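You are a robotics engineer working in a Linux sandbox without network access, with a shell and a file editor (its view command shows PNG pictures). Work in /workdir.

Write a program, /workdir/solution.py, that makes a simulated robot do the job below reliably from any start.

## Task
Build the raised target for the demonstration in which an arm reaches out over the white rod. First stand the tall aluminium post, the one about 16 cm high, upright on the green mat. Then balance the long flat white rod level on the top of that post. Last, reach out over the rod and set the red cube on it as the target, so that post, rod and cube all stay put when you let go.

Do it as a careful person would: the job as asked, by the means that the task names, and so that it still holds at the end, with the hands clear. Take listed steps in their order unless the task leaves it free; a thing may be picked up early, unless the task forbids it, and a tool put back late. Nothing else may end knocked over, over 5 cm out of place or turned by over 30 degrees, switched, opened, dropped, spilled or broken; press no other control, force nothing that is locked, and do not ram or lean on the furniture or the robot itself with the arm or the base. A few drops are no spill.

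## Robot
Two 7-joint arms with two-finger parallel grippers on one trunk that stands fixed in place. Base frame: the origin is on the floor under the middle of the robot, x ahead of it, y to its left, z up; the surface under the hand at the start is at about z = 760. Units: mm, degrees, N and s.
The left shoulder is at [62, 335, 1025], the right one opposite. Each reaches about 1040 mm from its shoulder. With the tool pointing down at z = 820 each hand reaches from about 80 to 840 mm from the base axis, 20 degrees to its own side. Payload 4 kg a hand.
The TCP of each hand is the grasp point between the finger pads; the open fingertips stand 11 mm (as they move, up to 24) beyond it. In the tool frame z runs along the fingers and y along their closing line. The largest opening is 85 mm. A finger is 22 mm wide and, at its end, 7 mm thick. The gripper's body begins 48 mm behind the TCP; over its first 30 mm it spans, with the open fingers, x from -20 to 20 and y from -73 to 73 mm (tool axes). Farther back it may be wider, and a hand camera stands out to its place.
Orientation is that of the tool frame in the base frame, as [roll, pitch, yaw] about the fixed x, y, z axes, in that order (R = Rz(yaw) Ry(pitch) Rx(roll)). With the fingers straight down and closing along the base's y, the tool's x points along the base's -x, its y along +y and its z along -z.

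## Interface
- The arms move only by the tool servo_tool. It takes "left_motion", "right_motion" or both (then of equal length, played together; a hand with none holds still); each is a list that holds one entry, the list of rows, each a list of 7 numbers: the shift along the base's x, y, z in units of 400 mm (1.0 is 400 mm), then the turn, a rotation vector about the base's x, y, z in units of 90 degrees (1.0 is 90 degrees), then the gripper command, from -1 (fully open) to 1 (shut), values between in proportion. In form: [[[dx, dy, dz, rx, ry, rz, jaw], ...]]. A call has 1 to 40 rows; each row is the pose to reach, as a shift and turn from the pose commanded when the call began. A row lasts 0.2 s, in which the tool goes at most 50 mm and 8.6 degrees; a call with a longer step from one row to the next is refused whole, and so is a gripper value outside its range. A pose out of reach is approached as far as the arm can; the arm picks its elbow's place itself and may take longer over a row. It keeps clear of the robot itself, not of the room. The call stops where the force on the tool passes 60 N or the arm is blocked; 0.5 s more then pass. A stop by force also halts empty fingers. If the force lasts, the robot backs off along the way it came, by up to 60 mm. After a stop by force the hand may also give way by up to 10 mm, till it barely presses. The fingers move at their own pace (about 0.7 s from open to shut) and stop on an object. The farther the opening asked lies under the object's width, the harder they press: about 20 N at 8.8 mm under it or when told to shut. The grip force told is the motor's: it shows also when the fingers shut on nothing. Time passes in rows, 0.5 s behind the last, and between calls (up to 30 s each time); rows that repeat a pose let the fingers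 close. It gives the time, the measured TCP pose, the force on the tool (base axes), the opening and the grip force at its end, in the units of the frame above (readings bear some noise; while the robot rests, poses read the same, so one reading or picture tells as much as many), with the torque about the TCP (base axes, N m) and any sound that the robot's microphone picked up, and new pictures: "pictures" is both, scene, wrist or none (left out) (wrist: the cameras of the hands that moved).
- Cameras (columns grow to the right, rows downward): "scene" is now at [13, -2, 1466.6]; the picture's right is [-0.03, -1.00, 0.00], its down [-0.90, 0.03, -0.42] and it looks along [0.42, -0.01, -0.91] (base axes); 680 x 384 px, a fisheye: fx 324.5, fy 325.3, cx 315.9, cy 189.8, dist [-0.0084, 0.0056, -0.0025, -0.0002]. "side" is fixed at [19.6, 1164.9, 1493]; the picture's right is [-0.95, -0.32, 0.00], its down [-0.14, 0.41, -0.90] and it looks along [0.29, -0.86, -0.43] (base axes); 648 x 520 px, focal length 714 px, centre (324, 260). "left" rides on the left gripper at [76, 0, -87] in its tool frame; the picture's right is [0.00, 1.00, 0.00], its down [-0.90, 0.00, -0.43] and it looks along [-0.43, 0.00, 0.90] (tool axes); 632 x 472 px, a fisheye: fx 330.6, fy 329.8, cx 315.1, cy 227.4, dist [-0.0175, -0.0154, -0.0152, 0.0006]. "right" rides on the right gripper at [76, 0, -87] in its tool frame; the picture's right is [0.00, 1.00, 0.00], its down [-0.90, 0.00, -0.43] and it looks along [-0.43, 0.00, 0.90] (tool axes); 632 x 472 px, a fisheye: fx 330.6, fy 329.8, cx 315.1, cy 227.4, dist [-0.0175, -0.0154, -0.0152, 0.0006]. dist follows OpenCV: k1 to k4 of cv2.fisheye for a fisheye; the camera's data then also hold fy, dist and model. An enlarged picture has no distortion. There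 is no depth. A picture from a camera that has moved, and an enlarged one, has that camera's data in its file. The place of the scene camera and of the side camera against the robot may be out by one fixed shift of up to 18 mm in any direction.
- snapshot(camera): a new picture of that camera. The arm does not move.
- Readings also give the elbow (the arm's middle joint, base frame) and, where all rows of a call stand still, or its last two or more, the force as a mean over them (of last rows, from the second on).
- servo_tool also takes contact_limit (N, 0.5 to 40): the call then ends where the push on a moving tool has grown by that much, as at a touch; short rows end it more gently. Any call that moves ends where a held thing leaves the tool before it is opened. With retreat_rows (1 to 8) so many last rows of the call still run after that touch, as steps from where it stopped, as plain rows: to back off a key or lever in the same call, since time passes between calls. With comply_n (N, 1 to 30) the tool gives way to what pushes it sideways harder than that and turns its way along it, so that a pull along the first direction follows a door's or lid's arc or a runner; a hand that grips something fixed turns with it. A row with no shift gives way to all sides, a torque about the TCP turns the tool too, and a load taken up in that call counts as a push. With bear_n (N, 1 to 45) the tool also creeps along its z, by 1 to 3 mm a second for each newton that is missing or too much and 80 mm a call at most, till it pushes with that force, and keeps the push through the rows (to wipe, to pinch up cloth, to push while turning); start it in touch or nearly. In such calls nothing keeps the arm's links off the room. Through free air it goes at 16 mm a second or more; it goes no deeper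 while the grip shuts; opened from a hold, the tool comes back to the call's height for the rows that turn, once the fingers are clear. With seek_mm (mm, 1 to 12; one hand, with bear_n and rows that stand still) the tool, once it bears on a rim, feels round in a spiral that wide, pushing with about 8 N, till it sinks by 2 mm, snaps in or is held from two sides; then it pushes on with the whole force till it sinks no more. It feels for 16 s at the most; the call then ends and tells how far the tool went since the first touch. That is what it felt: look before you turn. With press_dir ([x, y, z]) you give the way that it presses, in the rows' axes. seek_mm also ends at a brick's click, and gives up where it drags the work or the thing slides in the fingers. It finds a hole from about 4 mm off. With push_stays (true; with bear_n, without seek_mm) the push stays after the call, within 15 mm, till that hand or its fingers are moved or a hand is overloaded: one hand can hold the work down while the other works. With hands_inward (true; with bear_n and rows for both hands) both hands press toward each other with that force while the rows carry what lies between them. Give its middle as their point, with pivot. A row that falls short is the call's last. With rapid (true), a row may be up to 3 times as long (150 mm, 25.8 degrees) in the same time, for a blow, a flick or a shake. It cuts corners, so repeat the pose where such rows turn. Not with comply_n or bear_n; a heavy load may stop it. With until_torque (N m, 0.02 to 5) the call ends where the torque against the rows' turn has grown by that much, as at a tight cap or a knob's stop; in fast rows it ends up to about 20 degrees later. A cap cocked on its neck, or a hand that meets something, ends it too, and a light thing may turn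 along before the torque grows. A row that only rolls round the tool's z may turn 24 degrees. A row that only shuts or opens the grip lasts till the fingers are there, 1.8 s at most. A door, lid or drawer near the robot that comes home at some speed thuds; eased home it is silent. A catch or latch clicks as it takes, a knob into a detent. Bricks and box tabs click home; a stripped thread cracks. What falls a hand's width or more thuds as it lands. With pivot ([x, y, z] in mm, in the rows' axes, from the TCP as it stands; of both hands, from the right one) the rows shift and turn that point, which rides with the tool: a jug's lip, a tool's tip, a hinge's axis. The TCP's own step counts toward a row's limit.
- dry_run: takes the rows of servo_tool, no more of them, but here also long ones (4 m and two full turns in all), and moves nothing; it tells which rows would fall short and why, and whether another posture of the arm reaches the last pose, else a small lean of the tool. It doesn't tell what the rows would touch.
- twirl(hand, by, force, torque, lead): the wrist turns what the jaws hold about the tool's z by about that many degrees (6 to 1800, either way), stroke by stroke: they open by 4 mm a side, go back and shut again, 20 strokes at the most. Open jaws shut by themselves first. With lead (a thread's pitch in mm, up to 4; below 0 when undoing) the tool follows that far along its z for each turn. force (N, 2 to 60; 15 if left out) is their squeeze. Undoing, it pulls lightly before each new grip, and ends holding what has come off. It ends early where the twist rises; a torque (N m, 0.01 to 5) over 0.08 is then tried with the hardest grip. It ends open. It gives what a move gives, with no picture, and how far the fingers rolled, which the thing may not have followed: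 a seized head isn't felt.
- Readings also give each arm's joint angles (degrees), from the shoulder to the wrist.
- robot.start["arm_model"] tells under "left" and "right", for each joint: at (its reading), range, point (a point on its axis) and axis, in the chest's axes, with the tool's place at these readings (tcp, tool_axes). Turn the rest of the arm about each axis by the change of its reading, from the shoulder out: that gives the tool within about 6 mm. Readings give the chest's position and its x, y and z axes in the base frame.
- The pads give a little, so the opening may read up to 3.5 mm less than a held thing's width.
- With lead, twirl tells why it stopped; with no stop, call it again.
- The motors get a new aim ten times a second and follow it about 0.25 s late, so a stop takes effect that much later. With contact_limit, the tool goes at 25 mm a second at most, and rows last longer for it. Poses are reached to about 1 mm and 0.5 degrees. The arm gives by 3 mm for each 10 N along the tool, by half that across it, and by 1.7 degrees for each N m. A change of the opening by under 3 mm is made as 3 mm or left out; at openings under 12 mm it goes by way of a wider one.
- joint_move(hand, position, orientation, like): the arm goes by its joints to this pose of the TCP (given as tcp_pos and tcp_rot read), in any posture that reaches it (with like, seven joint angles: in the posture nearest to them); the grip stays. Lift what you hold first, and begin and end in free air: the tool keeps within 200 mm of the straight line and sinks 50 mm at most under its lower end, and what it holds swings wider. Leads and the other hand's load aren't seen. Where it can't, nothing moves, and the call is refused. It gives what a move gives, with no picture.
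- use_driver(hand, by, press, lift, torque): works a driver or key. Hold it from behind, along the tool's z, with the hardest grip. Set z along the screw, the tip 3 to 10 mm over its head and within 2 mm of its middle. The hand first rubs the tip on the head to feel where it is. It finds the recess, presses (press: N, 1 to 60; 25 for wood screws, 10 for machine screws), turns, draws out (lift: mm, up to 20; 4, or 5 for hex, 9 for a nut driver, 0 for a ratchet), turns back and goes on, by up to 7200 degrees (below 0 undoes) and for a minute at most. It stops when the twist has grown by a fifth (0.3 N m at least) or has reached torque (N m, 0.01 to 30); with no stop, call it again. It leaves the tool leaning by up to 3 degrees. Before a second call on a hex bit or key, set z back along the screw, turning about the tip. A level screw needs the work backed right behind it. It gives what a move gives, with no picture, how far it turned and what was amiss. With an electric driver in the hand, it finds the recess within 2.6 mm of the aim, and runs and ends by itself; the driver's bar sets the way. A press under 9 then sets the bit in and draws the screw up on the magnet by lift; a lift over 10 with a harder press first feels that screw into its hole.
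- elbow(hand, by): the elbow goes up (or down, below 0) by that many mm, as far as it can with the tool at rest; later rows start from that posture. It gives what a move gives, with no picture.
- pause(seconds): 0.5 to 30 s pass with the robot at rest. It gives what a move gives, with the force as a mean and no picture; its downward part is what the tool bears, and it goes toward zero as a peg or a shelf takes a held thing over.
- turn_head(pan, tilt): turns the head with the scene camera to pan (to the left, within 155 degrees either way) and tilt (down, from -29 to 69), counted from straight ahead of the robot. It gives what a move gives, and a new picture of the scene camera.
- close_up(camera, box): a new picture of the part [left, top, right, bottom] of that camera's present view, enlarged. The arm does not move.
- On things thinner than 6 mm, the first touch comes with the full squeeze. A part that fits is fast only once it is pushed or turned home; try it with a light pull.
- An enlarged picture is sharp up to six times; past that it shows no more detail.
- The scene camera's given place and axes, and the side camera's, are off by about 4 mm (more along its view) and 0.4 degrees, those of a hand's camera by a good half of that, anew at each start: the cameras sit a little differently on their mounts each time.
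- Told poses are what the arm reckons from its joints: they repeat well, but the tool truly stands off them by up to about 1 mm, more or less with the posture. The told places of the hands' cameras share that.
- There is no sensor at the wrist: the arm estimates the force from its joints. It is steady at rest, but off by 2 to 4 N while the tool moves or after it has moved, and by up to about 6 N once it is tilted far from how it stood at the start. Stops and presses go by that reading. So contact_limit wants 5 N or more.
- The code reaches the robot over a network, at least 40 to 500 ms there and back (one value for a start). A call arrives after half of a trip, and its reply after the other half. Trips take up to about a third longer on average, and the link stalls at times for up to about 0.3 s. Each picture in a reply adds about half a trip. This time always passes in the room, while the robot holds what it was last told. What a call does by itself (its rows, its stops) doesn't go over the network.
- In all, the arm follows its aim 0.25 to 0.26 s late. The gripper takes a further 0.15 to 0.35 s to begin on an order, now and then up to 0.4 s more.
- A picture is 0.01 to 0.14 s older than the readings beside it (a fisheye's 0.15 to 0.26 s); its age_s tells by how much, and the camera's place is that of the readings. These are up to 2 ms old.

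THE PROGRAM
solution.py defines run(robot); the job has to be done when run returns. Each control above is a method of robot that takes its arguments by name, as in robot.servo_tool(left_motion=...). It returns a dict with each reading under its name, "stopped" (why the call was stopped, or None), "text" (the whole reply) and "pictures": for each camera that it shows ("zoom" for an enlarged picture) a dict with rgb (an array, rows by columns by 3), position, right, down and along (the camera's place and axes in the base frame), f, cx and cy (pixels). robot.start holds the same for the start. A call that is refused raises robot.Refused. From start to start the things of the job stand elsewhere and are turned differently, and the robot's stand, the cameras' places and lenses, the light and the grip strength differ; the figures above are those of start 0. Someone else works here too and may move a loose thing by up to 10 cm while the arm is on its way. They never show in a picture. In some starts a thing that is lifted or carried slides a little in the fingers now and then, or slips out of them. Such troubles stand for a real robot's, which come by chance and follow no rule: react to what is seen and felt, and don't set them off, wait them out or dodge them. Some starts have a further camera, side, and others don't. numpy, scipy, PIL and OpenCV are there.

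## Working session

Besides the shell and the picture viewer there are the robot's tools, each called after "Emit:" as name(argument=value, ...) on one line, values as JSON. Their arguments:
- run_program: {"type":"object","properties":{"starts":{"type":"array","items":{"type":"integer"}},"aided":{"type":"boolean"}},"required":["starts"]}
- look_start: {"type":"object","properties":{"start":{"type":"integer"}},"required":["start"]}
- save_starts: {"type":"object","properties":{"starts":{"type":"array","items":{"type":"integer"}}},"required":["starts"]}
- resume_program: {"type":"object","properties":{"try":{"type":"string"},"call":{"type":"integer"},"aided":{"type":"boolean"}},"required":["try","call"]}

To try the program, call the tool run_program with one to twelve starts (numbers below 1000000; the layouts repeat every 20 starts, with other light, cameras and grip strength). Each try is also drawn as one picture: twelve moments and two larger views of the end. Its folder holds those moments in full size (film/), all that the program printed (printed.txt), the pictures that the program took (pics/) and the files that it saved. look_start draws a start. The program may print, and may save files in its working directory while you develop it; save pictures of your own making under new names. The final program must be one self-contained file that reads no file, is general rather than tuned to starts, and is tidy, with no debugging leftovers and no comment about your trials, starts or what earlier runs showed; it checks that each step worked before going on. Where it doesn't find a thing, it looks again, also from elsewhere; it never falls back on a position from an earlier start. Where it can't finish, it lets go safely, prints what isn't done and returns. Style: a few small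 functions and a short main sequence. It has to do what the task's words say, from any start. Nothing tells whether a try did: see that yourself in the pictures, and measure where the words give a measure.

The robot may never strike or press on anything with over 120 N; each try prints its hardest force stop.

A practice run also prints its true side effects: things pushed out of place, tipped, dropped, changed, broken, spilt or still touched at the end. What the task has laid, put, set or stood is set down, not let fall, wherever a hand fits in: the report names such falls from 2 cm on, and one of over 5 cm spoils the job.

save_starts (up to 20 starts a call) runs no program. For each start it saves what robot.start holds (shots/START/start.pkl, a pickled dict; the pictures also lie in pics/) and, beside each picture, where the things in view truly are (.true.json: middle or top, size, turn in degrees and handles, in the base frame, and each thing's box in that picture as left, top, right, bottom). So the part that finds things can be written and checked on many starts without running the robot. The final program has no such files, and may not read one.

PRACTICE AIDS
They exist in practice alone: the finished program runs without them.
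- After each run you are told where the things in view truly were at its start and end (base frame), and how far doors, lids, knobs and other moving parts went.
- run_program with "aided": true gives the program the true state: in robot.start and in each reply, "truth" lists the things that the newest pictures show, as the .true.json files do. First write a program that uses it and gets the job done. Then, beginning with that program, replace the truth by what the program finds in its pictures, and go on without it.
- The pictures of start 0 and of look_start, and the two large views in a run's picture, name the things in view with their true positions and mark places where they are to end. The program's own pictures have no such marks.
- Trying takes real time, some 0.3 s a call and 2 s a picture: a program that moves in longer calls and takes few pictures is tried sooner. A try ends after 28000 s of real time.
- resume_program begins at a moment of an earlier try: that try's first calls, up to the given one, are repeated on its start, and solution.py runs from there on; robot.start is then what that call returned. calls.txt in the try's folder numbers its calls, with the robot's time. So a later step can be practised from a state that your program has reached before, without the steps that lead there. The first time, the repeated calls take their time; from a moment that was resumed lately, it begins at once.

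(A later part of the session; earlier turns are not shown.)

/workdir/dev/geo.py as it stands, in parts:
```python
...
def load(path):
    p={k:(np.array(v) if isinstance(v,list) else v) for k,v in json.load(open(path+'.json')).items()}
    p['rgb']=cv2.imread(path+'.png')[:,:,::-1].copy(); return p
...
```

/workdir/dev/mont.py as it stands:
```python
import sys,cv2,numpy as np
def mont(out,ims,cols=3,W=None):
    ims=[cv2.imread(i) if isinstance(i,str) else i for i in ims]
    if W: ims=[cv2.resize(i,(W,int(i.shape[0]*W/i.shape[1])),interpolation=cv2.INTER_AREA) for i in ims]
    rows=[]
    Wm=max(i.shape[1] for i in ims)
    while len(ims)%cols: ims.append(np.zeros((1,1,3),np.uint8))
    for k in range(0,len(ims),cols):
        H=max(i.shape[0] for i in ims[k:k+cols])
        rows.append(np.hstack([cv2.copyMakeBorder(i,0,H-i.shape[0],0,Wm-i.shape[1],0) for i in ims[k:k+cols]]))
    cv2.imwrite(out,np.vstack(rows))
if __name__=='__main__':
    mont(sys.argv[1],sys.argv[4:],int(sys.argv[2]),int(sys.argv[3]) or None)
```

View /workdir/dev/a.png

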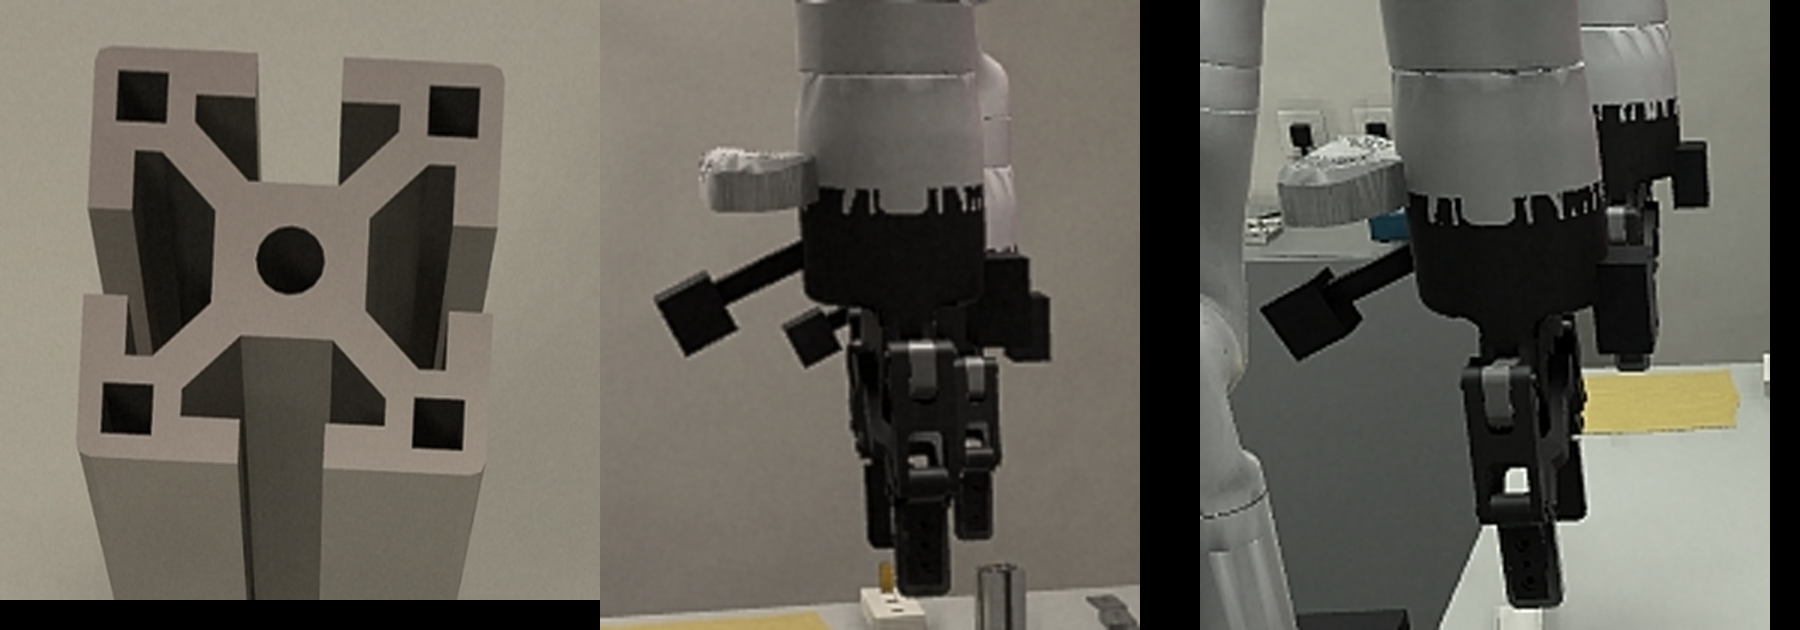

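```bash
cd /workdir; df -h . | tail -1; cat > solution.py <<'E'
import pickle
import cv2
import numpy as np
from scipy.spatial.transform import Rotation

TABLE = 760.0
MAT = TABLE + 3
SHOULDER = {"left": np.array([62.0, 335, 1025]), "right": np.array([62.0, -335, 1025])}
SIZE = {"post": (40, 40, 160), "rod": (454, 40, 8), "cube": (30, 30, 30)}
NAMES = {"post": "aluminium profile post", "rod": "white rod", "cube": "red cube"}
TRAVEL_Z = 1040.0
LOG = []

def wrap(a, period=360.0):
    return (a + period / 2) % period - period / 2

def heading(yaw):
    return np.array([np.cos(np.radians(yaw)), np.sin(np.radians(yaw)), 0.0])

def axes(pose):
    return Rotation.from_euler("xyz", [180, -pose[4], pose[3]], degrees=True)

def shifted(pose, tool=(0, 0, 0), up=0.0):
    return np.r_[pose[:3] + axes(pose).apply(tool) + [0, 0, up], pose[3:]]

class Hand:
    def __init__(self, robot, name):
        self.robot, self.name, self.jaw = robot, name, -1.0
        self.side = np.sign(SHOULDER[name][1])
        self.pose = np.array([0, 0, 0, -120 * self.side, 0])
        self.note(robot.start)

    def note(self, reply):
        self.reply = reply
        self.turn = Rotation.from_euler("xyz", reply[self.name + "_tcp_rot"], degrees=True)
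        _, y, z = self.turn.as_matrix().T
        yaw = self.pose[3] + wrap(np.degrees(np.arctan2(y[0], -y[1])) - self.pose[3])
        tilt = np.degrees(np.arctan2(z @ heading(yaw), -z[2]))
        self.pose = np.r_[reply[self.name + "_tcp_pos"], yaw, tilt]
        self.width = reply[self.name + "_gripper_width"]

    def motion(self, poses):
        rows, last = [], np.zeros(3)
        for pose in poses:
            turn = (axes(pose) * self.turn.inv()).as_rotvec(degrees=True)
            other = turn * (1 - 360 / max(np.linalg.norm(turn), 1e-6))
            last = min(turn, other, key=lambda v: np.linalg.norm(v - last))
            rows.append([*(pose[:3] - self.pose[:3]) / 400, *last / 90, self.jaw])
        return {self.name + "_motion": [np.array(rows).tolist()]}

    def can_follow(self, path):
        poses, last = [], self.pose
        for pose in path:
            n = int(np.abs(pose - last)[3:].max() // 45) + 1
            poses += list(np.linspace(last, pose, n + 1)[1:])
            last = pose
        text = self.robot.dry_run(**self.motion(poses))["text"]
        print('   dry', self.name, path[3].round(), text[:200])
        return "fall short" not in text

    def move(self, goal, step=45.0, **options):
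        way = goal - self.pose
        n = int(1.5 * max(np.linalg.norm(way[:3]) / step, np.linalg.norm(way[3:]) / 7.5)) + 1
        s = np.linspace(0, 1, n + 1)[1:, None]
        poses = self.pose + way * s * s * (3 - 2 * s)
        for part in np.array_split(poses, (n + 29) // 30):
            reply = self.robot.servo_tool(**self.motion(part), **options)
            self.pose = part[len(part) // 2 if reply["stopped"] else -1]
            self.note(reply)
            if reply["stopped"]:
                break
        self.say('move', goal)
        return not reply["stopped"]

    def feel(self, goal, limit=7):
        n = min(40, int(np.linalg.norm((goal - self.pose)[:3]) / 1.2) + 1)
        self.note(self.robot.servo_tool(**self.motion(np.linspace(self.pose, goal, n + 1)[1:]), contact_limit=limit))
        self.say('feel', goal)
        return self.reply["stopped"]

    def grip(self, opening):
        self.jaw = 1 - 2 * opening / 85
        rows = [[0, 0, 0, 0, 0, 0, self.jaw]] * 4
        self.note(self.robot.servo_tool(**{self.name + "_motion": [rows]}))
        self.say('grip', self.pose)

    def say(self, what, goal):
        r, n = self.reply, self.name
        print(f"{r['clock']:6.1f} {n} {what} {goal.round(1)} err {(self.pose-goal).round(1)} w {self.width} g {r[n+'_grip_force']} F {r[n+'_contact_force']} q {np.round(r[n+'_joint angles']).astype(int)}", r['stopped'] or '')

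    def route(self, goal):
        z = max(TRAVEL_Z, goal[2])
        back = shifted(self.pose, (0, 0, -max(0, z - self.pose[2])))
        back[2] = max(back[2], z)
        over = shifted(goal, (0, 0, -0.5 * (z - goal[2])))
        over[2] = z
        return [back, over, goal]

    def travel(self, goal):
        return all(self.move(p) for p in self.route(goal) if np.abs(p - self.pose).max() > 2)

    def park(self):
        goal = np.array([270, 470 * self.side, 1100, -30 * self.side, 0])
        if np.abs(goal - self.pose).max() > 10:
            self.travel(goal)

def project(p, P):
    x, y, z = np.moveaxis((P - p["position"]) @ np.array([p["right"], p["down"], p["along"]]).T, -1, 0)
    if p.get("model") == "fisheye":
        r = np.hypot(x, y) + 1e-9
        t = np.arctan2(r, z)
        s = t * np.polyval([*p["dist"][::-1], 1], t * t) / r
    else:
        s = 1 / z
    return np.stack([p["cx"] + p["f"] * x * s, p["cy"] + p.get("fy", p["f"]) * y * s], -1)

def sample(image, p, P):
    uv = project(p, P).astype(np.float32)
    return cv2.remap(image, uv, None, cv2.INTER_LINEAR)

def grid(x0, x1, y0, y1, z, step):
    X, Y = np.meshgrid(np.arange(x0, x1, step), np.arange(y0, y1, step), indexing="ij")
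    return np.stack([X, Y, np.full(X.shape, z)], -1)

def green(rgb):
    r, g, b = np.moveaxis(cv2.GaussianBlur(rgb, (0, 0), 1).astype(float), -1, 0)
    return (g > 1.5 * r + 8) & (g > 0.75 * b)

def hand_balls(pose, opening):
    w = opening / 2
    balls = np.array([(0, s * y, z, r) for s in (-1, 1) for y, z, r in ((w + 4, 8, 13), (w + 14, -28, 22), (45, -60, 28))]
                     + [(0, 0, -110, 42), (-48, 0, -100, 28), (80, 0, -98, 25), (58, 25, -155, 26), (58, -25, -155, 26),
                        (0, 0, -170, 46), (0, 0, -240, 48), (0, 0, -310, 55)], float)
    return pose[:3] + axes(pose).apply(balls[:, :3]), balls[:, 3]

def thing_balls(kind, t):
    n = SIZE[kind][0] if kind == "rod" else SIZE[kind][2]
    s = np.linspace(-n / 2 + 15, n / 2 - 15, n // 20)[:, None]
    return t[:3] + s * (heading(t[3]) if kind == "rod" else np.array([0, 0, 1])), {"post": 28, "rod": 21, "cube": 23}[kind]

class Job:
    def __init__(self, robot):
        self.robot = robot
        self.hands = [Hand(robot, n) for n in ("right", "left")]
        self.things = {}

    def shot(self, cam, tag, zoom=None, hand=None):
        r = self.robot.snapshot(camera=cam)
        p = r["pictures"][cam]
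        T = {t["name"]: t for t in r["truth"] if "key" not in t["name"]}
        extra = {k: v for k, v in r.items() if "tcp" in k or "width" in k}
        LOG.append(dict(tag=tag, cam=cam, pic=p, truth=T, **extra))
        if zoom is not None:
            uv = project(p, zoom); lo, hi = uv.min(0), uv.max(0)
            box = np.clip(np.r_[lo, hi], 0, np.tile(p["rgb"].shape[1::-1], 2))
            z = self.robot.close_up(camera=cam, box=[int(v) for v in box])["pictures"]["zoom"]
            LOG.append(dict(tag=tag + "_zoom", cam=cam, pic=z, truth=T, **extra))
        for k, n in NAMES.items():
            if n in T:
                new = np.r_[T[n]["centre"], T[n]["yaw"], T[n]["tilt"]]
                if k not in self.things or np.abs(new - self.things[k]).max() > 1.5:
                    print("   truth", tag, k, new)
                self.things[k] = new
        return p

    def survey(self):
        for h in self.hands:
            h.park()
        self.view = self.shot("scene", "survey", grid(200, 1101, -400, 451, TABLE, 50).reshape(-1, 3))
        rgb = self.view["rgb"]
        grey = rgb.mean(2)
        level = np.median(sample(grey, self.view, grid(250, 500, -250, 400, TABLE, 10)))
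        self.clutter = cv2.GaussianBlur(((grey < 0.5 * level) & ~green(rgb)).astype(np.float32), (0, 0), 4)

    def cost(self, hand, pose, ignore, opening=70):
        wrist = shifted(pose, (0, 0, -310))[:3] - SHOULDER[hand.name]
        d = np.linalg.norm(wrist)
        cost = max(0, d - 680) + 50 * max(0, d - 730) + max(0, 330 - d)
        C, R = hand_balls(pose, opening)
        for k, t in self.things.items():
            if k not in ignore:
                P, r = thing_balls(k, t)
                gap = (np.linalg.norm(C[:, None] - P, axis=2) - R[:, None] - r).min()
                cost += 0.3 * max(0, 30 - gap) ** 2
        cost += 20 * sample(self.clutter, self.view, C[None]).sum()
        return cost

    def own_yaw(self, hand, pose):
        way = pose[:2] - SHOULDER[hand.name][:2]
        ahead = np.degrees(np.arctan2(way[1], way[0]))
        return np.r_[pose[:3], ahead + wrap(pose[3] - ahead), pose[4]], abs(wrap(pose[3] - ahead))

    def spot(self):
        G = grid(350, 1100, -350, 550, MAT, 4)
        mask = (sample(green(self.view["rgb"]).astype(np.float32), self.view, G) > 0.5).astype(np.uint8)
        room = 4 * cv2.distanceTransform(cv2.morphologyEx(mask, cv2.MORPH_CLOSE, np.ones((3, 3))), cv2.DIST_L2, 5)
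        far = lambda P: np.linalg.norm(G[..., None, :2] - np.atleast_2d(P)[:, :2], axis=-1).min(-1)
        cost = far(np.array(list(SHOULDER.values()))) + 20 * np.maximum(0, 62 - room)
        cost += np.maximum(0, 220 - far(self.things["cube"])) + 2 * np.maximum(0, 140 - far(self.things["rod"]))
        return G.reshape(-1, 3)[cost.argmin()]

    def grasp(self, kind, t, yaw, tilt):
        if kind == "post":
            return np.r_[t[:2], t[2] + 80 - 24, yaw, tilt]
        if kind == "rod":
            return np.r_[t[:2], t[2] - 4 + 24.5, yaw, 0]
        a = np.radians(tilt)
        return shifted(np.r_[t[:2], t[2] - 4 + 9 * np.cos(a) + 11 * np.sin(a), yaw, tilt], (0, 0, -15))

    def look_pose(self, kind, g):
        return shifted(g, (60, 0, -220)) if kind == "rod" else shifted(g, (0, 0, -110))

    def plan(self, kind, target):
        t = self.things[kind]
        options = []
        for hand in self.hands:
            for tilt in {"post": (0, 20, 40, 55, 70, 85), "rod": (0,), "cube": (0, 15, 30, 45)}[kind]:
                picks, places = [], []
                for yaw in t[3] + np.arange(0, 360, 180 if kind == "rod" else 90):
                    g, off = self.own_yaw(hand, self.grasp(kind, t, yaw, tilt))
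                    picks.append((sum(self.cost(hand, p, [kind]) for p in (g, self.look_pose(kind, g))) + 0.1 * off + 2 * max(0, off - 130), g))
                for yaw in target[3] + (np.array([0, 180]) if kind == "cube" else np.arange(0, 360, 15)):
                    p, off = self.own_yaw(hand, self.grasp(kind, target, yaw, tilt))
                    c = self.cost(hand, shifted(p, up=40), ["post", "rod", "cube"] if kind != "post" else [kind]) + 0.1 * off + 2 * max(0, off - 130)
                    if kind == "rod":
                        P, _ = thing_balls("rod", np.r_[target[:3], yaw])
                        c += 2 * max(0, 170 - np.linalg.norm(P[:, :2] - self.things["cube"][:2], axis=1).min()) + 60 * abs(heading(yaw)[0])
                    places.append((c, p))
                options += [(a + b + 0.6 * tilt + 0.15 * abs(g[3] - p[3]), hand, g, p) for a, g in picks for b, p in sorted(places, key=lambda o: o[0])[:2]]
        for c, hand, g, p in sorted(options, key=lambda o: o[0])[:20]:
            z = self.carry_z(kind, g, p)
            if hand.can_follow(hand.route(self.look_pose(kind, g)) + [g, np.r_[g[:2], z, g[3:]], np.r_[p[:2], z, p[3:]], p]):
                print("PLAN", kind, round(c), hand.name, g.round(), p.round())
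                return hand, g, p
        raise RuntimeError("no plan")

    def carry_z(self, kind, g, p):
        return g[2] + 80 if kind == "post" else max(g[2], p[2]) + 40

    def transfer(self, kind, target):
        hand, g, p = self.plan(kind, target)
        def aim():
            t = self.things[kind]
            return self.grasp(kind, t, g[3] + wrap(t[3] - g[3], 180 if kind == "rod" else 90), g[4])
        hand.jaw = -1 if kind == "post" else -0.6
        hand.travel(self.look_pose(kind, g))
        self.shot(hand.name, kind + "_look")
        if np.linalg.norm((aim() - g)[:3]) > 10:
            print("MOVED"); return False
        hand.move(shifted(g, (0, 0, -55)))
        self.shot(hand.name, kind + "_near")
        if np.linalg.norm((aim() - g)[:3]) > 10:
            print("MOVED"); return False
        g = aim()
        hand.move(shifted(g, (0, 0, -5 if kind == "rod" else 0)), contact_limit=8)
        self.shot(hand.name, kind + "_at")
        if np.linalg.norm((aim() - g)[:3]) > 10:
            print("MOVED"); return False
        if kind == "rod":
            hand.grip(56)
            hand.feel(shifted(g, up=-10))
            hand.move(shifted(hand.pose, up=3.5))
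            g = hand.pose
        hand.grip(0)
        z = self.carry_z(kind, g, p)
        if not hand.move(np.r_[g[:2], z, g[3:]], 25): return False
        self.shot(hand.name, kind + "_lifted")
        if kind == "rod":
            side = shifted(np.r_[p[:2], z, p[3:]], (-50, 0, 0))
            side[:3] += 60 * heading(p[3] + 90) * -np.sign(heading(p[3] + 90)[0])
            if not (hand.move(np.r_[side[:3], g[3:]], 30) and hand.move(side)): return False
            self.shot(hand.name, kind + "_beside")
        if not hand.move(np.r_[p[:2], z, p[3:]], 30): return False
        if not hand.move(shifted(p, up=20), 20): return False
        self.shot(hand.name, kind + "_held")
        if kind == "rod":
            P, _ = thing_balls("rod", self.things["rod"])
            self.shot("scene", kind + "_held", (P[:, None] + [[50, 50, 0], [-50, -50, 0], [50, -50, 0], [-50, 50, 0]]).reshape(-1, 3))
        hand.feel(shifted(p, up=-8))
        self.shot(hand.name, kind + "_down")
        hand.grip(65 if kind != "cube" else 52)
        hand.move(shifted(hand.pose, (0, 0, -90)), 20)
        self.shot(hand.name, kind + "_left")
        return True

def run(robot):
    np.set_printoptions(suppress=True, linewidth=200)
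    job = Job(robot)
    try:
        robot.turn_head(pan=0, tilt=53)
        job.survey()
        for kind in ("post", "rod", "cube"):
            for attempt in range(4):
                if kind == "post":
                    target = np.r_[job.spot() + [0, 0, 80], 0]
                elif kind == "rod":
                    target = np.r_[job.things["post"][:3] + [0, 0, 84], 0]
                else:
                    target = np.r_[job.things["post"][:2], job.things["rod"][2] + 12, job.things["rod"][3]]
                ok = job.transfer(kind, target)
                if not ok:
                    for h in job.hands:
                        if h.jaw > 0.9:
                            job.shot(h.name, kind + "_lost"); h.grip(85)
                job.survey()
                if ok:
                    break
                if job.things[kind][4] > 10 and kind == "post": return
            c = job.things["post"][:3]
            job.shot("scene", kind + "_done", c + np.array([[x, y, z] for x in (-70, 70) for y in (-70, 70) for z in (-90, 110)]))
    finally:
        pickle.dump(LOG, open("log.pkl", "wb"))
E
```

```text
/dev/vda        252G  1.5G   80G   2% /
```

Emit:
run_program(starts=[0], aided=true)

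```text
start 0: the program ran to its end; ended at 173 s after 90 calls; force stops 0; side effects: none; picture: runs/003_start0/film.png
truly, at the start (base frame, mm): aluminium profile post middle [959.0, -274.0, 840.0], turned -131.0 degrees; green grid mat middle [736.0, 60.0, 761.0], turned -90.0 degrees; white rod middle [269.0, 105.0, 764.0], turned -100.0 degrees; aluminium post top top [959.0, -274.0, 920.0], turned -133.0 degrees; red cube middle [643.0, -204.0, 775.0], turned 111.0 degrees; esc key middle [507.0, -399.0, 793.0], slid to -0.0 (shut 0.0, open 3.0); grave key middle [487.0, -409.0, 791.0], slid to -0.0 (shut 0.0, open 3.0); media web key middle [535.0, -390.0, 793.0], slid to -0.0 (shut 0.0, open 1.0); tab key middle [472.0, -422.0, 790.0], slid to -0.0 (shut 0.0, open 3.0); one key middle [496.0, -426.0, 791.0], slid to -0.0 (shut 0.0, open 3.0); caps key middle [456.0, -432.0, 788.0], slid to -0.0 (shut 0.0, open 3.0); media mail key middle [543.0, -407.0, 793.0], slid to -0.0 (shut 0.0, open 1.0); letter q key middle [483.0, -443.0, 790.0], slid to -0.0 (shut 0.0, open 3.0); function one key middle [524.0, -433.0, 793.0], slid to -0.0 (shut 0.0, open 3.0); shift key middle [442.0, -445.0, 787.0], slid to -0.0 (shut 0.0, open 3.0); two key middle [504.0, -443.0, 791.0], slid to -0.0 (shut 0.0, open 3.0)
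truly, at the end (base frame, mm): aluminium profile post middle [574.0, 154.0, 843.0], turned -75.0 degrees; green grid mat middle [736.0, 60.0, 761.0], turned -90.0 degrees; white rod middle [575.0, 154.0, 927.0], turned -105.0 degrees; aluminium post top top [574.0, 154.0, 923.0], turned -77.0 degrees; red cube middle [574.0, 154.0, 940.0], turned 165.0 degrees; ctrl key middle [421.0, -447.0, 785.0], slid to -0.0 (shut 0.0, open 3.0); fn key middle [433.0, -471.0, 785.0], slid to -0.0 (shut 0.0, open 3.0); shift key middle [442.0, -445.0, 787.0], slid to -0.0 (shut 0.0, open 3.0); alt key middle [444.0, -492.0, 785.0], slid to -0.0 (shut 0.0, open 3.0); letter z key middle [455.0, -473.0, 787.0], slid to -0.0 (shut 0.0, open 3.0); caps key middle [456.0, -432.0, 788.0], slid to -0.0 (shut 0.0, open 3.0); letter x key middle [464.0, -490.0, 787.0], slid to -0.0 (shut 0.0, open 3.0); letter a key middle [468.0, -456.0, 788.0], slid to -0.0 (shut 0.0, open 3.0); tab key middle [472.0, -422.0, 790.0], slid to -0.0 (shut 0.0, open 3.0); letter s key middle [477.0, -473.0, 788.0], slid to -0.0 (shut 0.0, open 3.0); letter c key middle [473.0, -507.0, 787.0], slid to -0.0 (shut 0.0, open 3.0)
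truly, parts that move: esc key slides from 0 (shut) to 3 (open) mm: -0 at the start, -0 to -0 on the way, -0 at the end; grave key slides from 0 (shut) to 3 (open) mm: -0 at the start, -0 to -0 on the way, -0 at the end; media web key slides from 0 (shut) to 1 (open) mm: -0 at the start, -0 to -0 on the way, -0 at the end; tab key slides from 0 (shut) to 3 (open) mm: -0 at the start, -0 to -0 on the way, -0 at the end; one key slides from 0 (shut) to 3 (open) mm: -0 at the start, -0 to -0 on the way, -0 at the end; caps key slides from 0 (shut) to 3 (open) mm: -0 at the start, -0 to -0 on the way, -0 at the end; media mail key slides from 0 (shut) to 1 (open) mm: -0 at the start, -0 to -0 on the way, -0 at the end; letter q key slides from 0 (shut) to 3 (open) mm: -0 at the start, -0 to -0 on the way, -0 at the end
row is in reach
PLAN cube 81 right [ 636. -207.  797.   21.   30.] [572. 147. 961.  75.  30.]
 130.8 right move [ 550.2 -239.6 1040.    21.    30. ] err [ 0.2  0.1 -0.8  0.2 -0.3] w 68.8 g 0.0 F [-1.8, -2.6, -1.6] q [-119  -26  -97  105  -55   57   62] 
 133.1 right move [ 584.7 -226.4  892.5   21.    30. ] err [-0.2 -0.2  0.7 -0.2  0.2] w 68.8 g 0.1 F [-2.5, -0.2, -0.6] q [-133  -40 -116  114  -82   47   85] 
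 135.2 right move [ 610.3 -216.5  844.9   21.    30. ] err [ 0.1  0.3  0.1 -0.2  0.2] w 68.8 g 0.1 F [-2.1, -0.9, -0.3] q [-137  -48 -121  111  -91   46   90] 
 138.9 right move [ 636.  -206.7  797.3   21.    30. ] err [ 0.1  0.2 -0.9  0.1 -0.3] w 68.8 g 0.0 F [-0.1, -0.2, -1.1] q [-140  -55 -125  107  -97   46   92] 
 142.1 right grip [ 636.2 -206.3  797.2   21.1   29.8] err [0. 0. 0. 0. 0.] w 30.0 g 20.0 F [-0.1, -0.2, -1.0] q [-140  -55 -125  107  -97   46   92] 
 145.6 right move [ 636.  -206.7 1001.3   21.    30. ] err [ 0.3 -0.1  0.5  0.2 -0.2] w 30.0 g 19.9 F [-2.2, -1.4, -3.0] q [-131  -38 -108   94  -64   58   60] 
   truth cube_lifted cube [ 643. -204.  979.  111.    0.]
 150.8 right move [ 572.1  146.8 1001.3   75.    30. ] err [-0.8  0.  -0.8 -0.3  0.5] w 30.0 g 20.3 F [-1.4, -2.0, -1.4] q [-124  -48 -127   64  -66   73   71] 
 152.2 right move [572.1 146.8 981.3  75.   30. ] err [ 0.1  0.  -0.4  0.3 -0.4] w 30.0 g 20.2 F [-2.4, -0.9, -0.8] q [-124  -49 -127   65  -66   71   73] 
   truth cube_held cube [574. 154. 956. 165.   2.]
 157.8 right feel [572.1 146.8 953.3  75.   30. ] err [ 0.3  0.4 12.4  0.2  0.1] w 30.0 g 20.1 F [-2.0, -1.2, 0.3] q [-124  -49 -128   67  -67   69   75] stopped in row 20 (right hand): the force on the tool changed by as much as was asked; the commanded pose now lies on the row's line, as far along as the tool got
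   truth cube_down cube [574. 155. 941. 165.   2.]
 160.6 right grip [572.4 147.3 965.7  75.2  30.1] err [0. 0. 0. 0. 0.] w 52.0 g 0.2 F [-1.9, -1.1, 0.2] q [-124  -49 -128   67  -67   69   75] 
 162.8 right move [ 560.9  103.7 1043.6   75.2   30.1] err [-0.1 -1.1  0.3 -0.  -0.1] w 52.0 g 0.0 F [-1.1, -0.1, -1.2] q [-125  -42 -125   67  -62   77   73] 
   truth cube_left cube [574. 154. 940. 165.   0.]
 165.0 right move [ 553.6   75.5 1100.    75.2   30. ] err [-0.6  0.2  0.1 -0.   0.1] w 52.0 g 0.0 F [-0.5, 0.2, 0.1] q [-126  -38 -124   64  -59   82   71] 
 170.4 right move [ 270. -470. 1100.   30.    0.] err [ 0.6 -0.4 -0.1 -0.2  0.2] w 52.0 g 0.1 F [0.0, -1.0, -0.7] q [-82 -10 -38 103  -6  85  75]
```

```bash
cd /workdir; ls runs/003_start0; cut -c1-260 runs/003_start0/printed.txt | head -62
```

```text
calls.txt
film
film.png
log.pkl
pics
printed.txt
solution.py
   8.7 right move [ 270. -470. 1100.   30.    0.] err [-0.5 -0.2 -0.1  0.1 -0. ] w 85.2 g 0.1 F [0.9, 0.9, -1.9] q [-109  -16  -54  103  -13   87   87] 
   9.8 left move [ 452.6   80.4 1100.  -180.    -0.1] err [-0.2  0.4  0.1 -0.  -0. ] w 85.2 g 0.0 F [0.3, -0.9, 0.3] q [ 19  22 -22  70   8  89 141] 
  17.9 left move [ 270.  470. 1100.  -30.    0.] err [-0.4 -0.1 -0.3 -0.4  0.1] w 85.2 g 0.1 F [-0.2, -1.7, -0.1] q [-18  -9  14 104   2  84  62] 
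   truth survey post [ 959. -274.  840. -131.    0.]
   truth survey rod [ 269.  105.  764. -100.    0.]
   truth survey cube [ 643. -204.  775.  111.    0.]
   dry right [ 959. -274.  896.  -41.   70.] every row is in reach
PLAN post 126 right [ 959. -274.  896.  -41.   70.] [574. 154. 899.  15.  70.]
  25.5 right move [ 843.3 -173.4 1040.   -41.    70. ] err [ 0.6 -0.5  0.5 -0.1  0.2] w 85.2 g 0.0 F [-1.1, -0.4, -1.5] q [-133  -91  -51   46  -69   66  -48] 
  27.4 right move [ 881.  -206.2  933.6  -41.    70. ] err [-0.2  0.3 -1.1 -0.   0.2] w 85.2 g 0.1 F [0.4, 1.1, -0.9] q [-138  -99  -54   44  -70   59  -55] 
  29.3 right move [ 920.  -240.1  914.8  -41.    70. ] err [ 0.   0.8  1.5  0.  -0.5] w 85.2 g 0.0 F [-0.3, 1.0, -1.8] q [-145  -98  -54   35  -70   58  -59] 
  33.0 right move [ 959. -274.  896.  -41.   70.] err [ 0.1 -0.3 -0.1 -0.1  0.2] w 85.2 g 0.1 F [-0.4, 1.7, -1.6] q [-154  -96  -51   20  -67   57  -69] 
  36.0 right grip [ 959.1 -274.5  895.4  -41.1   70.1] err [0. 0. 0. 0. 0.] w 40.0 g 19.7 F [0.1, 1.5, -1.5] q [-154  -96  -51   20  -67   57  -69] 
  37.9 right move [ 959. -274.  976.  -41.   70.] err [-0.4  0.3 -0.6 -0.1  0.1] w 40.0 g 19.9 F [0.3, 1.3, -5.4] q [-154  -89  -52   18  -67   60  -63] 
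   truth post_lifted post [ 959. -274.  920. -131.    0.]
  45.4 right move [574. 154. 976.  15.  70.] err [ 0.2  0.4  0.3  0.2 -0.2] w 40.0 g 20.0 F [0.4, -0.5, -2.7] q [ -84 -100  -64  100 -116   49   19] 
  47.3 right move [574. 154. 919.  15.  70.] err [ 0.3 -0.5  0.   0.1  0. ] w 40.0 g 19.6 F [-1.9, -0.5, -4.5] q [ -85 -110  -62  101 -121   51   13] 
   truth post_held post [574. 154. 864. -75.   0.]
  53.4 right feel [574. 154. 891.  15.  70.] err [0.1 0.5 7.4 0.1 0.2] w 40.0 g 19.9 F [-1.3, -0.9, -1.0] q [ -85 -113  -62  100 -122   50   11] stopped in row 23 (right hand): the force on the tool changed by as much as was asked; the commanded pose now lies 
   truth post_down post [574. 154. 843. -75.   0.]
  56.5 right grip [574.1 154.5 898.5  15.2  70.2] err [0. 0. 0. 0. 0.] w 65.6 g 0.2 F [-1.6, -1.1, -1.3] q [ -85 -113  -62  100 -122   50   11] 
  58.5 right move [492.4 132.3 929.   15.2  70.2] err [ 56.9  14.8 -22.2   0.    0. ] w 65.6 g 0.2 F [-0.5, 0.4, -0.7] q [ -85 -118  -54  104 -122   58    6] 
  62.0 right move [ 373.9   99.4 1100.    15.2   70.2] err [ 0.3  0.4  0.3 -0.1 -0.1] w 65.6 g 0.1 F [-1.3, -0.3, -2.7] q [ -86 -107  -11  116 -102  102   12] 
  67.0 right move [ 270. -470. 1100.   30.    0.] err [-0.3 -0.4  0.1 -0.5  0.3] w 65.6 g 0.0 F [-0.3, -0.1, -1.7] q [-104  -15  -52  103  -12   86   84] 
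   dry left [ 269.  105.  784. -100.    0.] every row is in reach
PLAN rod 75 left [ 269.  105.  784. -100.    0.] [ 574.  154.  948. -105.    0.]
  74.2 left move [ 258.6   45.9 1040.  -100.     0. ] err [-0.4 -0.6  0.2  0.1 -0.2] w 68.4 g 0.0 F [0.7, 1.0, 3.1] q [ 23   9 -37 100   6  73  38] 
  75.6 left move [ 258.6   45.9 1004.5 -100.     0. ] err [-0.1  0.7 -1.  -0.3  0.3] w 68.4 g 0.0 F [3.3, -0.3, 2.5] q [ 23  11 -37 105   7  66  38] 
  78.4 left move [ 269.   105.   839.5 -100.     0. ] err [ 0.4 -0.2  0.6  0.2 -0.1] w 68.4 g 0.1 F [0.3, -1.6, 1.6] q [ 24  23 -28 128  20  33  31] 
  82.0 left move [ 269.   105.   789.5 -100.     0. ] err [ 0.   0.3  0.3  0.2 -0.1] w 68.4 g 0.0 F [2.1, -1.5, -0.2] q [ 31  30 -21 131  28  23  24] 
  84.7 left grip [ 268.9  105.3  789.8 -100.3   -0.1] err [0. 0. 0. 0. 0.] w 56.4 g 0.1 F [1.9, -1.3, -0.7] q [ 31  30 -21 131  28  23  25] 
  87.9 left feel [ 269.   105.   774.5 -100.     0. ] err [ 0.3 -0.3  5.5  0.2 -0.1] w 56.4 g 0.0 F [2.0, -2.2, 1.7] q [ 33  32 -19 132  29  20  23] stopped in row 11 (left hand): the force on the tool changed by as much as was asked; the commanded pose now li
  89.0 left move [269.3 104.7 783.5 -99.8  -0.1] err [ 0.2  0.  -0.1  0.   0.1] w 56.4 g 0.0 F [1.6, -2.2, 0.5] q [ 32  31 -19 131  29  21  24] 
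  91.3 left grip [269.4 104.7 783.4 -99.8  -0.1] err [0. 0. 0. 0. 0.] w 40.0 g 19.8 F [1.6, -2.1, 0.6] q [ 32  31 -19 131  29  21  24] 
  94.9 left move [269.5 104.7 987.5 -99.8   0. ] err [ 0.   0.   0.   0.1 -0.1] w 40.0 g 19.6 F [0.9, -1.5, -0.5] q [ 13   6 -37 113   4  62  48] 
   truth rod_lifted rod [ 269.  105.  967. -100.    0.]
  99.5 left move [529.  217.8 987.5 -99.8   0. ] err [ 0.2  0.9 -0.1  0.1 -0.1] w 40.0 g 19.4 F [2.2, -1.1, -0.7] q [ -3  29 -25  83  12  72  76] 
 100.8 left move [ 529.   217.8  987.5 -105.     0. ] err [ 0.  -0.1 -0.1 -0.3  0.3] w 40.0 g 19.7 F [1.7, -1.2, -2.6] q [ -4  29 -27  83  13  71  81] 
   truth rod_beside rod [ 528.  217.  967. -105.    0.]
 103.4 left move [ 574.   154.   987.5 -105.     0. ] err [-0.4 -1.  -0.5 -0.2 -0.1] w 40.0 g 19.7 F [-0.7, -1.8, -0.2] q [  6  37 -25  69  15  78  75] 
 104.9 left move [ 574.   154.   967.5 -105.     0. ] err [-0.6  0.2  0.   0.3 -0.1] w 40.0 g 19.7 F [2.3, -3.2, 1.0] q [  6  38 -25  71  16  75  75] 
   truth rod_held rod [ 573.  154.  948. -105.    0.]
 112.5 left feel [ 574.   154.   939.5 -105.     0. ] err [ 0.  -0.1  7.9  0.3 -0.1] w 40.0 g 19.5 F [1.4, -1.7, 2.2] q [  6  39 -25  73  16  72  74] stopped in row 23 (left hand): the force on the tool changed by as much as was asked; the commanded pose now l
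   truth rod_down rod [ 574.  154.  927. -105.    0.]
 115.5 left grip [ 574.5  154.4  947.4 -105.1    0.2] err [0. 0. 0. 0. 0.] w 65.2 g 0.1 F [1.6, -1.5, 2.3] q [  5  39 -25  73  16  71  75] 
 117.8 left move [ 574.6  154.7 1037.4 -105.1    0.2] err [-0.3 -0.3 -0.1  0.   0. ] w 65.2 g 0.2 F [0.3, -0.1, -1.8] q [  6  36 -26  62  14  86  77] 
 120.0 left move [ 574.4  154.6 1100.  -105.1    0.2] err [ 0.3  0.2  0.1 -0.   0.2] w 65.2 g 0.1 F [1.0, 0.9, -0.2] q [  8  36 -25  50  14  98  78] 
 124.1 left move [ 270.  470. 1100.  -30.    0.] err [-0.1 -0.1 -0.3 -0.1 -0.3] w 65.2 g 0.0 F [3.2, -0.4, 1.0] q [-31  -8   2 104   1  84  63] 
   dry right [ 636. -207.  797.   21.   30.] every row is in reach
PLAN cube 81 right [ 636. -207.  797.   21.   30.] [572. 147. 961.  75.  30.]
 130.8 right move [ 550.2 -239.6 1040.    21.    30. ] err [ 0.2  0.1 -0.8  0.2 -0.3] w 68.8 g 0.0 F [-1.8, -2.6, -1.6] q [-119  -26  -97  105  -55   57   62] 
 133.1 right move [ 584.7 -226.4  892.5   21.    30. ] err [-0.2 -0.2  0.7 -0.2  0.2] w 68.8 g 0.1 F [-2.5, -0.2, -0.6] q [-133  -40 -116  114  -82   47   85] 
 135.2 right move [ 610.3 -216.5  844.9   21.    30. ] err [ 0.1  0.3  0.1 -0.2  0.2] w 68.8 g 0.1 F [-2.1, -0.9, -0.3] q [-137  -48 -121  111  -91   46   90] 
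 138.9 right move [ 636.  -206.7  797.3   21.    30. ] err [ 0.1  0.2 -0.9  0.1 -0.3] w 68.8 g 0.0 F [-0.1, -0.2, -1.1] q [-140  -55 -125  107  -97   46   92] 
 142.1 right grip [ 636.2 -206.3  797.2   21.1   29.8] err [0. 0. 0. 0. 0.] w 30.0 g 20.0 F [-0.1, -0.2, -1.0] q [-140  -55 -125  107  -97   46   92] 
 145.6 right move [ 636.  -206.7 1001.3   21.    30. ] err [ 0.3 -0.1  0.5  0.2 -0.2] w 30.0 g 19.9 F [-2.2, -1.4, -3.0] q [-131  -38 -108   94  -64   58   60] 
   truth cube_lifted cube [ 643. -204.  979.  111.    0.]
 150.8 right move [ 572.1  146.8 1001.3   75.    30. ] err [-0.8  0.  -0.8 -0.3  0.5] w 30.0 g 20.3 F [-1.4, -2.0, -1.4] q [-124  -48 -127   64  -66   73   71] 
 152.2 right move [572.1 146.8 981.3  75.   30. ] err [ 0.1  0.  -0.4  0.3 -0.4] w 30.0 g 20.2 F [-2.4, -0.9, -0.8] q [-124  -49 -127   65  -66   71   73] 
   truth cube_held cube [574. 154. 956. 165.   2.]
 157.8 right feel [572.1 146.8 953.3  75.   30. ] err [ 0.3  0.4 12.4  0.2  0.1] w 30.0 g 20.1 F [-2.0, -1.2, 0.3] q [-124  -49 -128   67  -67   69   75] stopped in row 20 (right hand): the force on the tool changed by as much as was asked; the commanded pose 
   truth cube_down cube [574. 155. 941. 165.   2.]
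```

View /workdir/runs/003_start0/film.png

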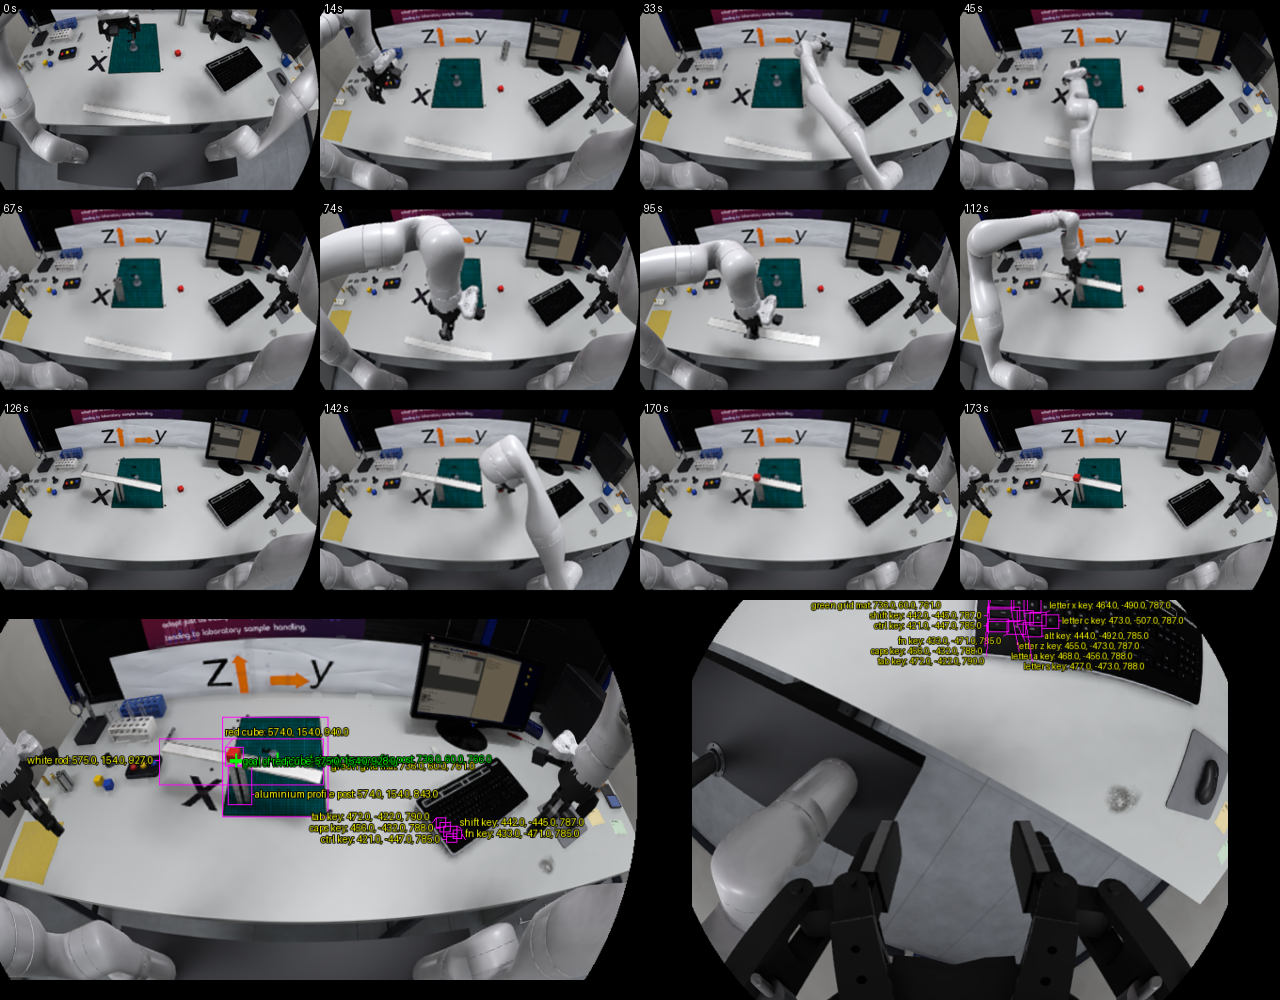

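```bash
cd /workdir; cat > dev/show.py <<'E'
import sys,pickle,cv2,re
sys.path.insert(0,'dev')
from mont import mont
L=pickle.load(open(sys.argv[1]+'/log.pkl','rb'))
pat=sys.argv[2] if len(sys.argv)>2 else '.'
ims=[]
for i,e in enumerate(L):
    if re.search(pat,e['tag']):
        im=e['pic']['rgb'][:,:,::-1].copy(); cv2.putText(im,f"{i} {e['tag']} {e['cam']}",(5,25),0,.9,(0,0,255),2); ims.append(im)
mont('dev/a.png',ims,int(sys.argv[3]) if len(sys.argv)>3 else 4,int(sys.argv[4]) if len(sys.argv)>4 else 440)
E
python3 dev/show.py runs/003_start0 'look|near|_at|held|left|beside|cube_done_z' 5 400
```

```text
(no output)
```

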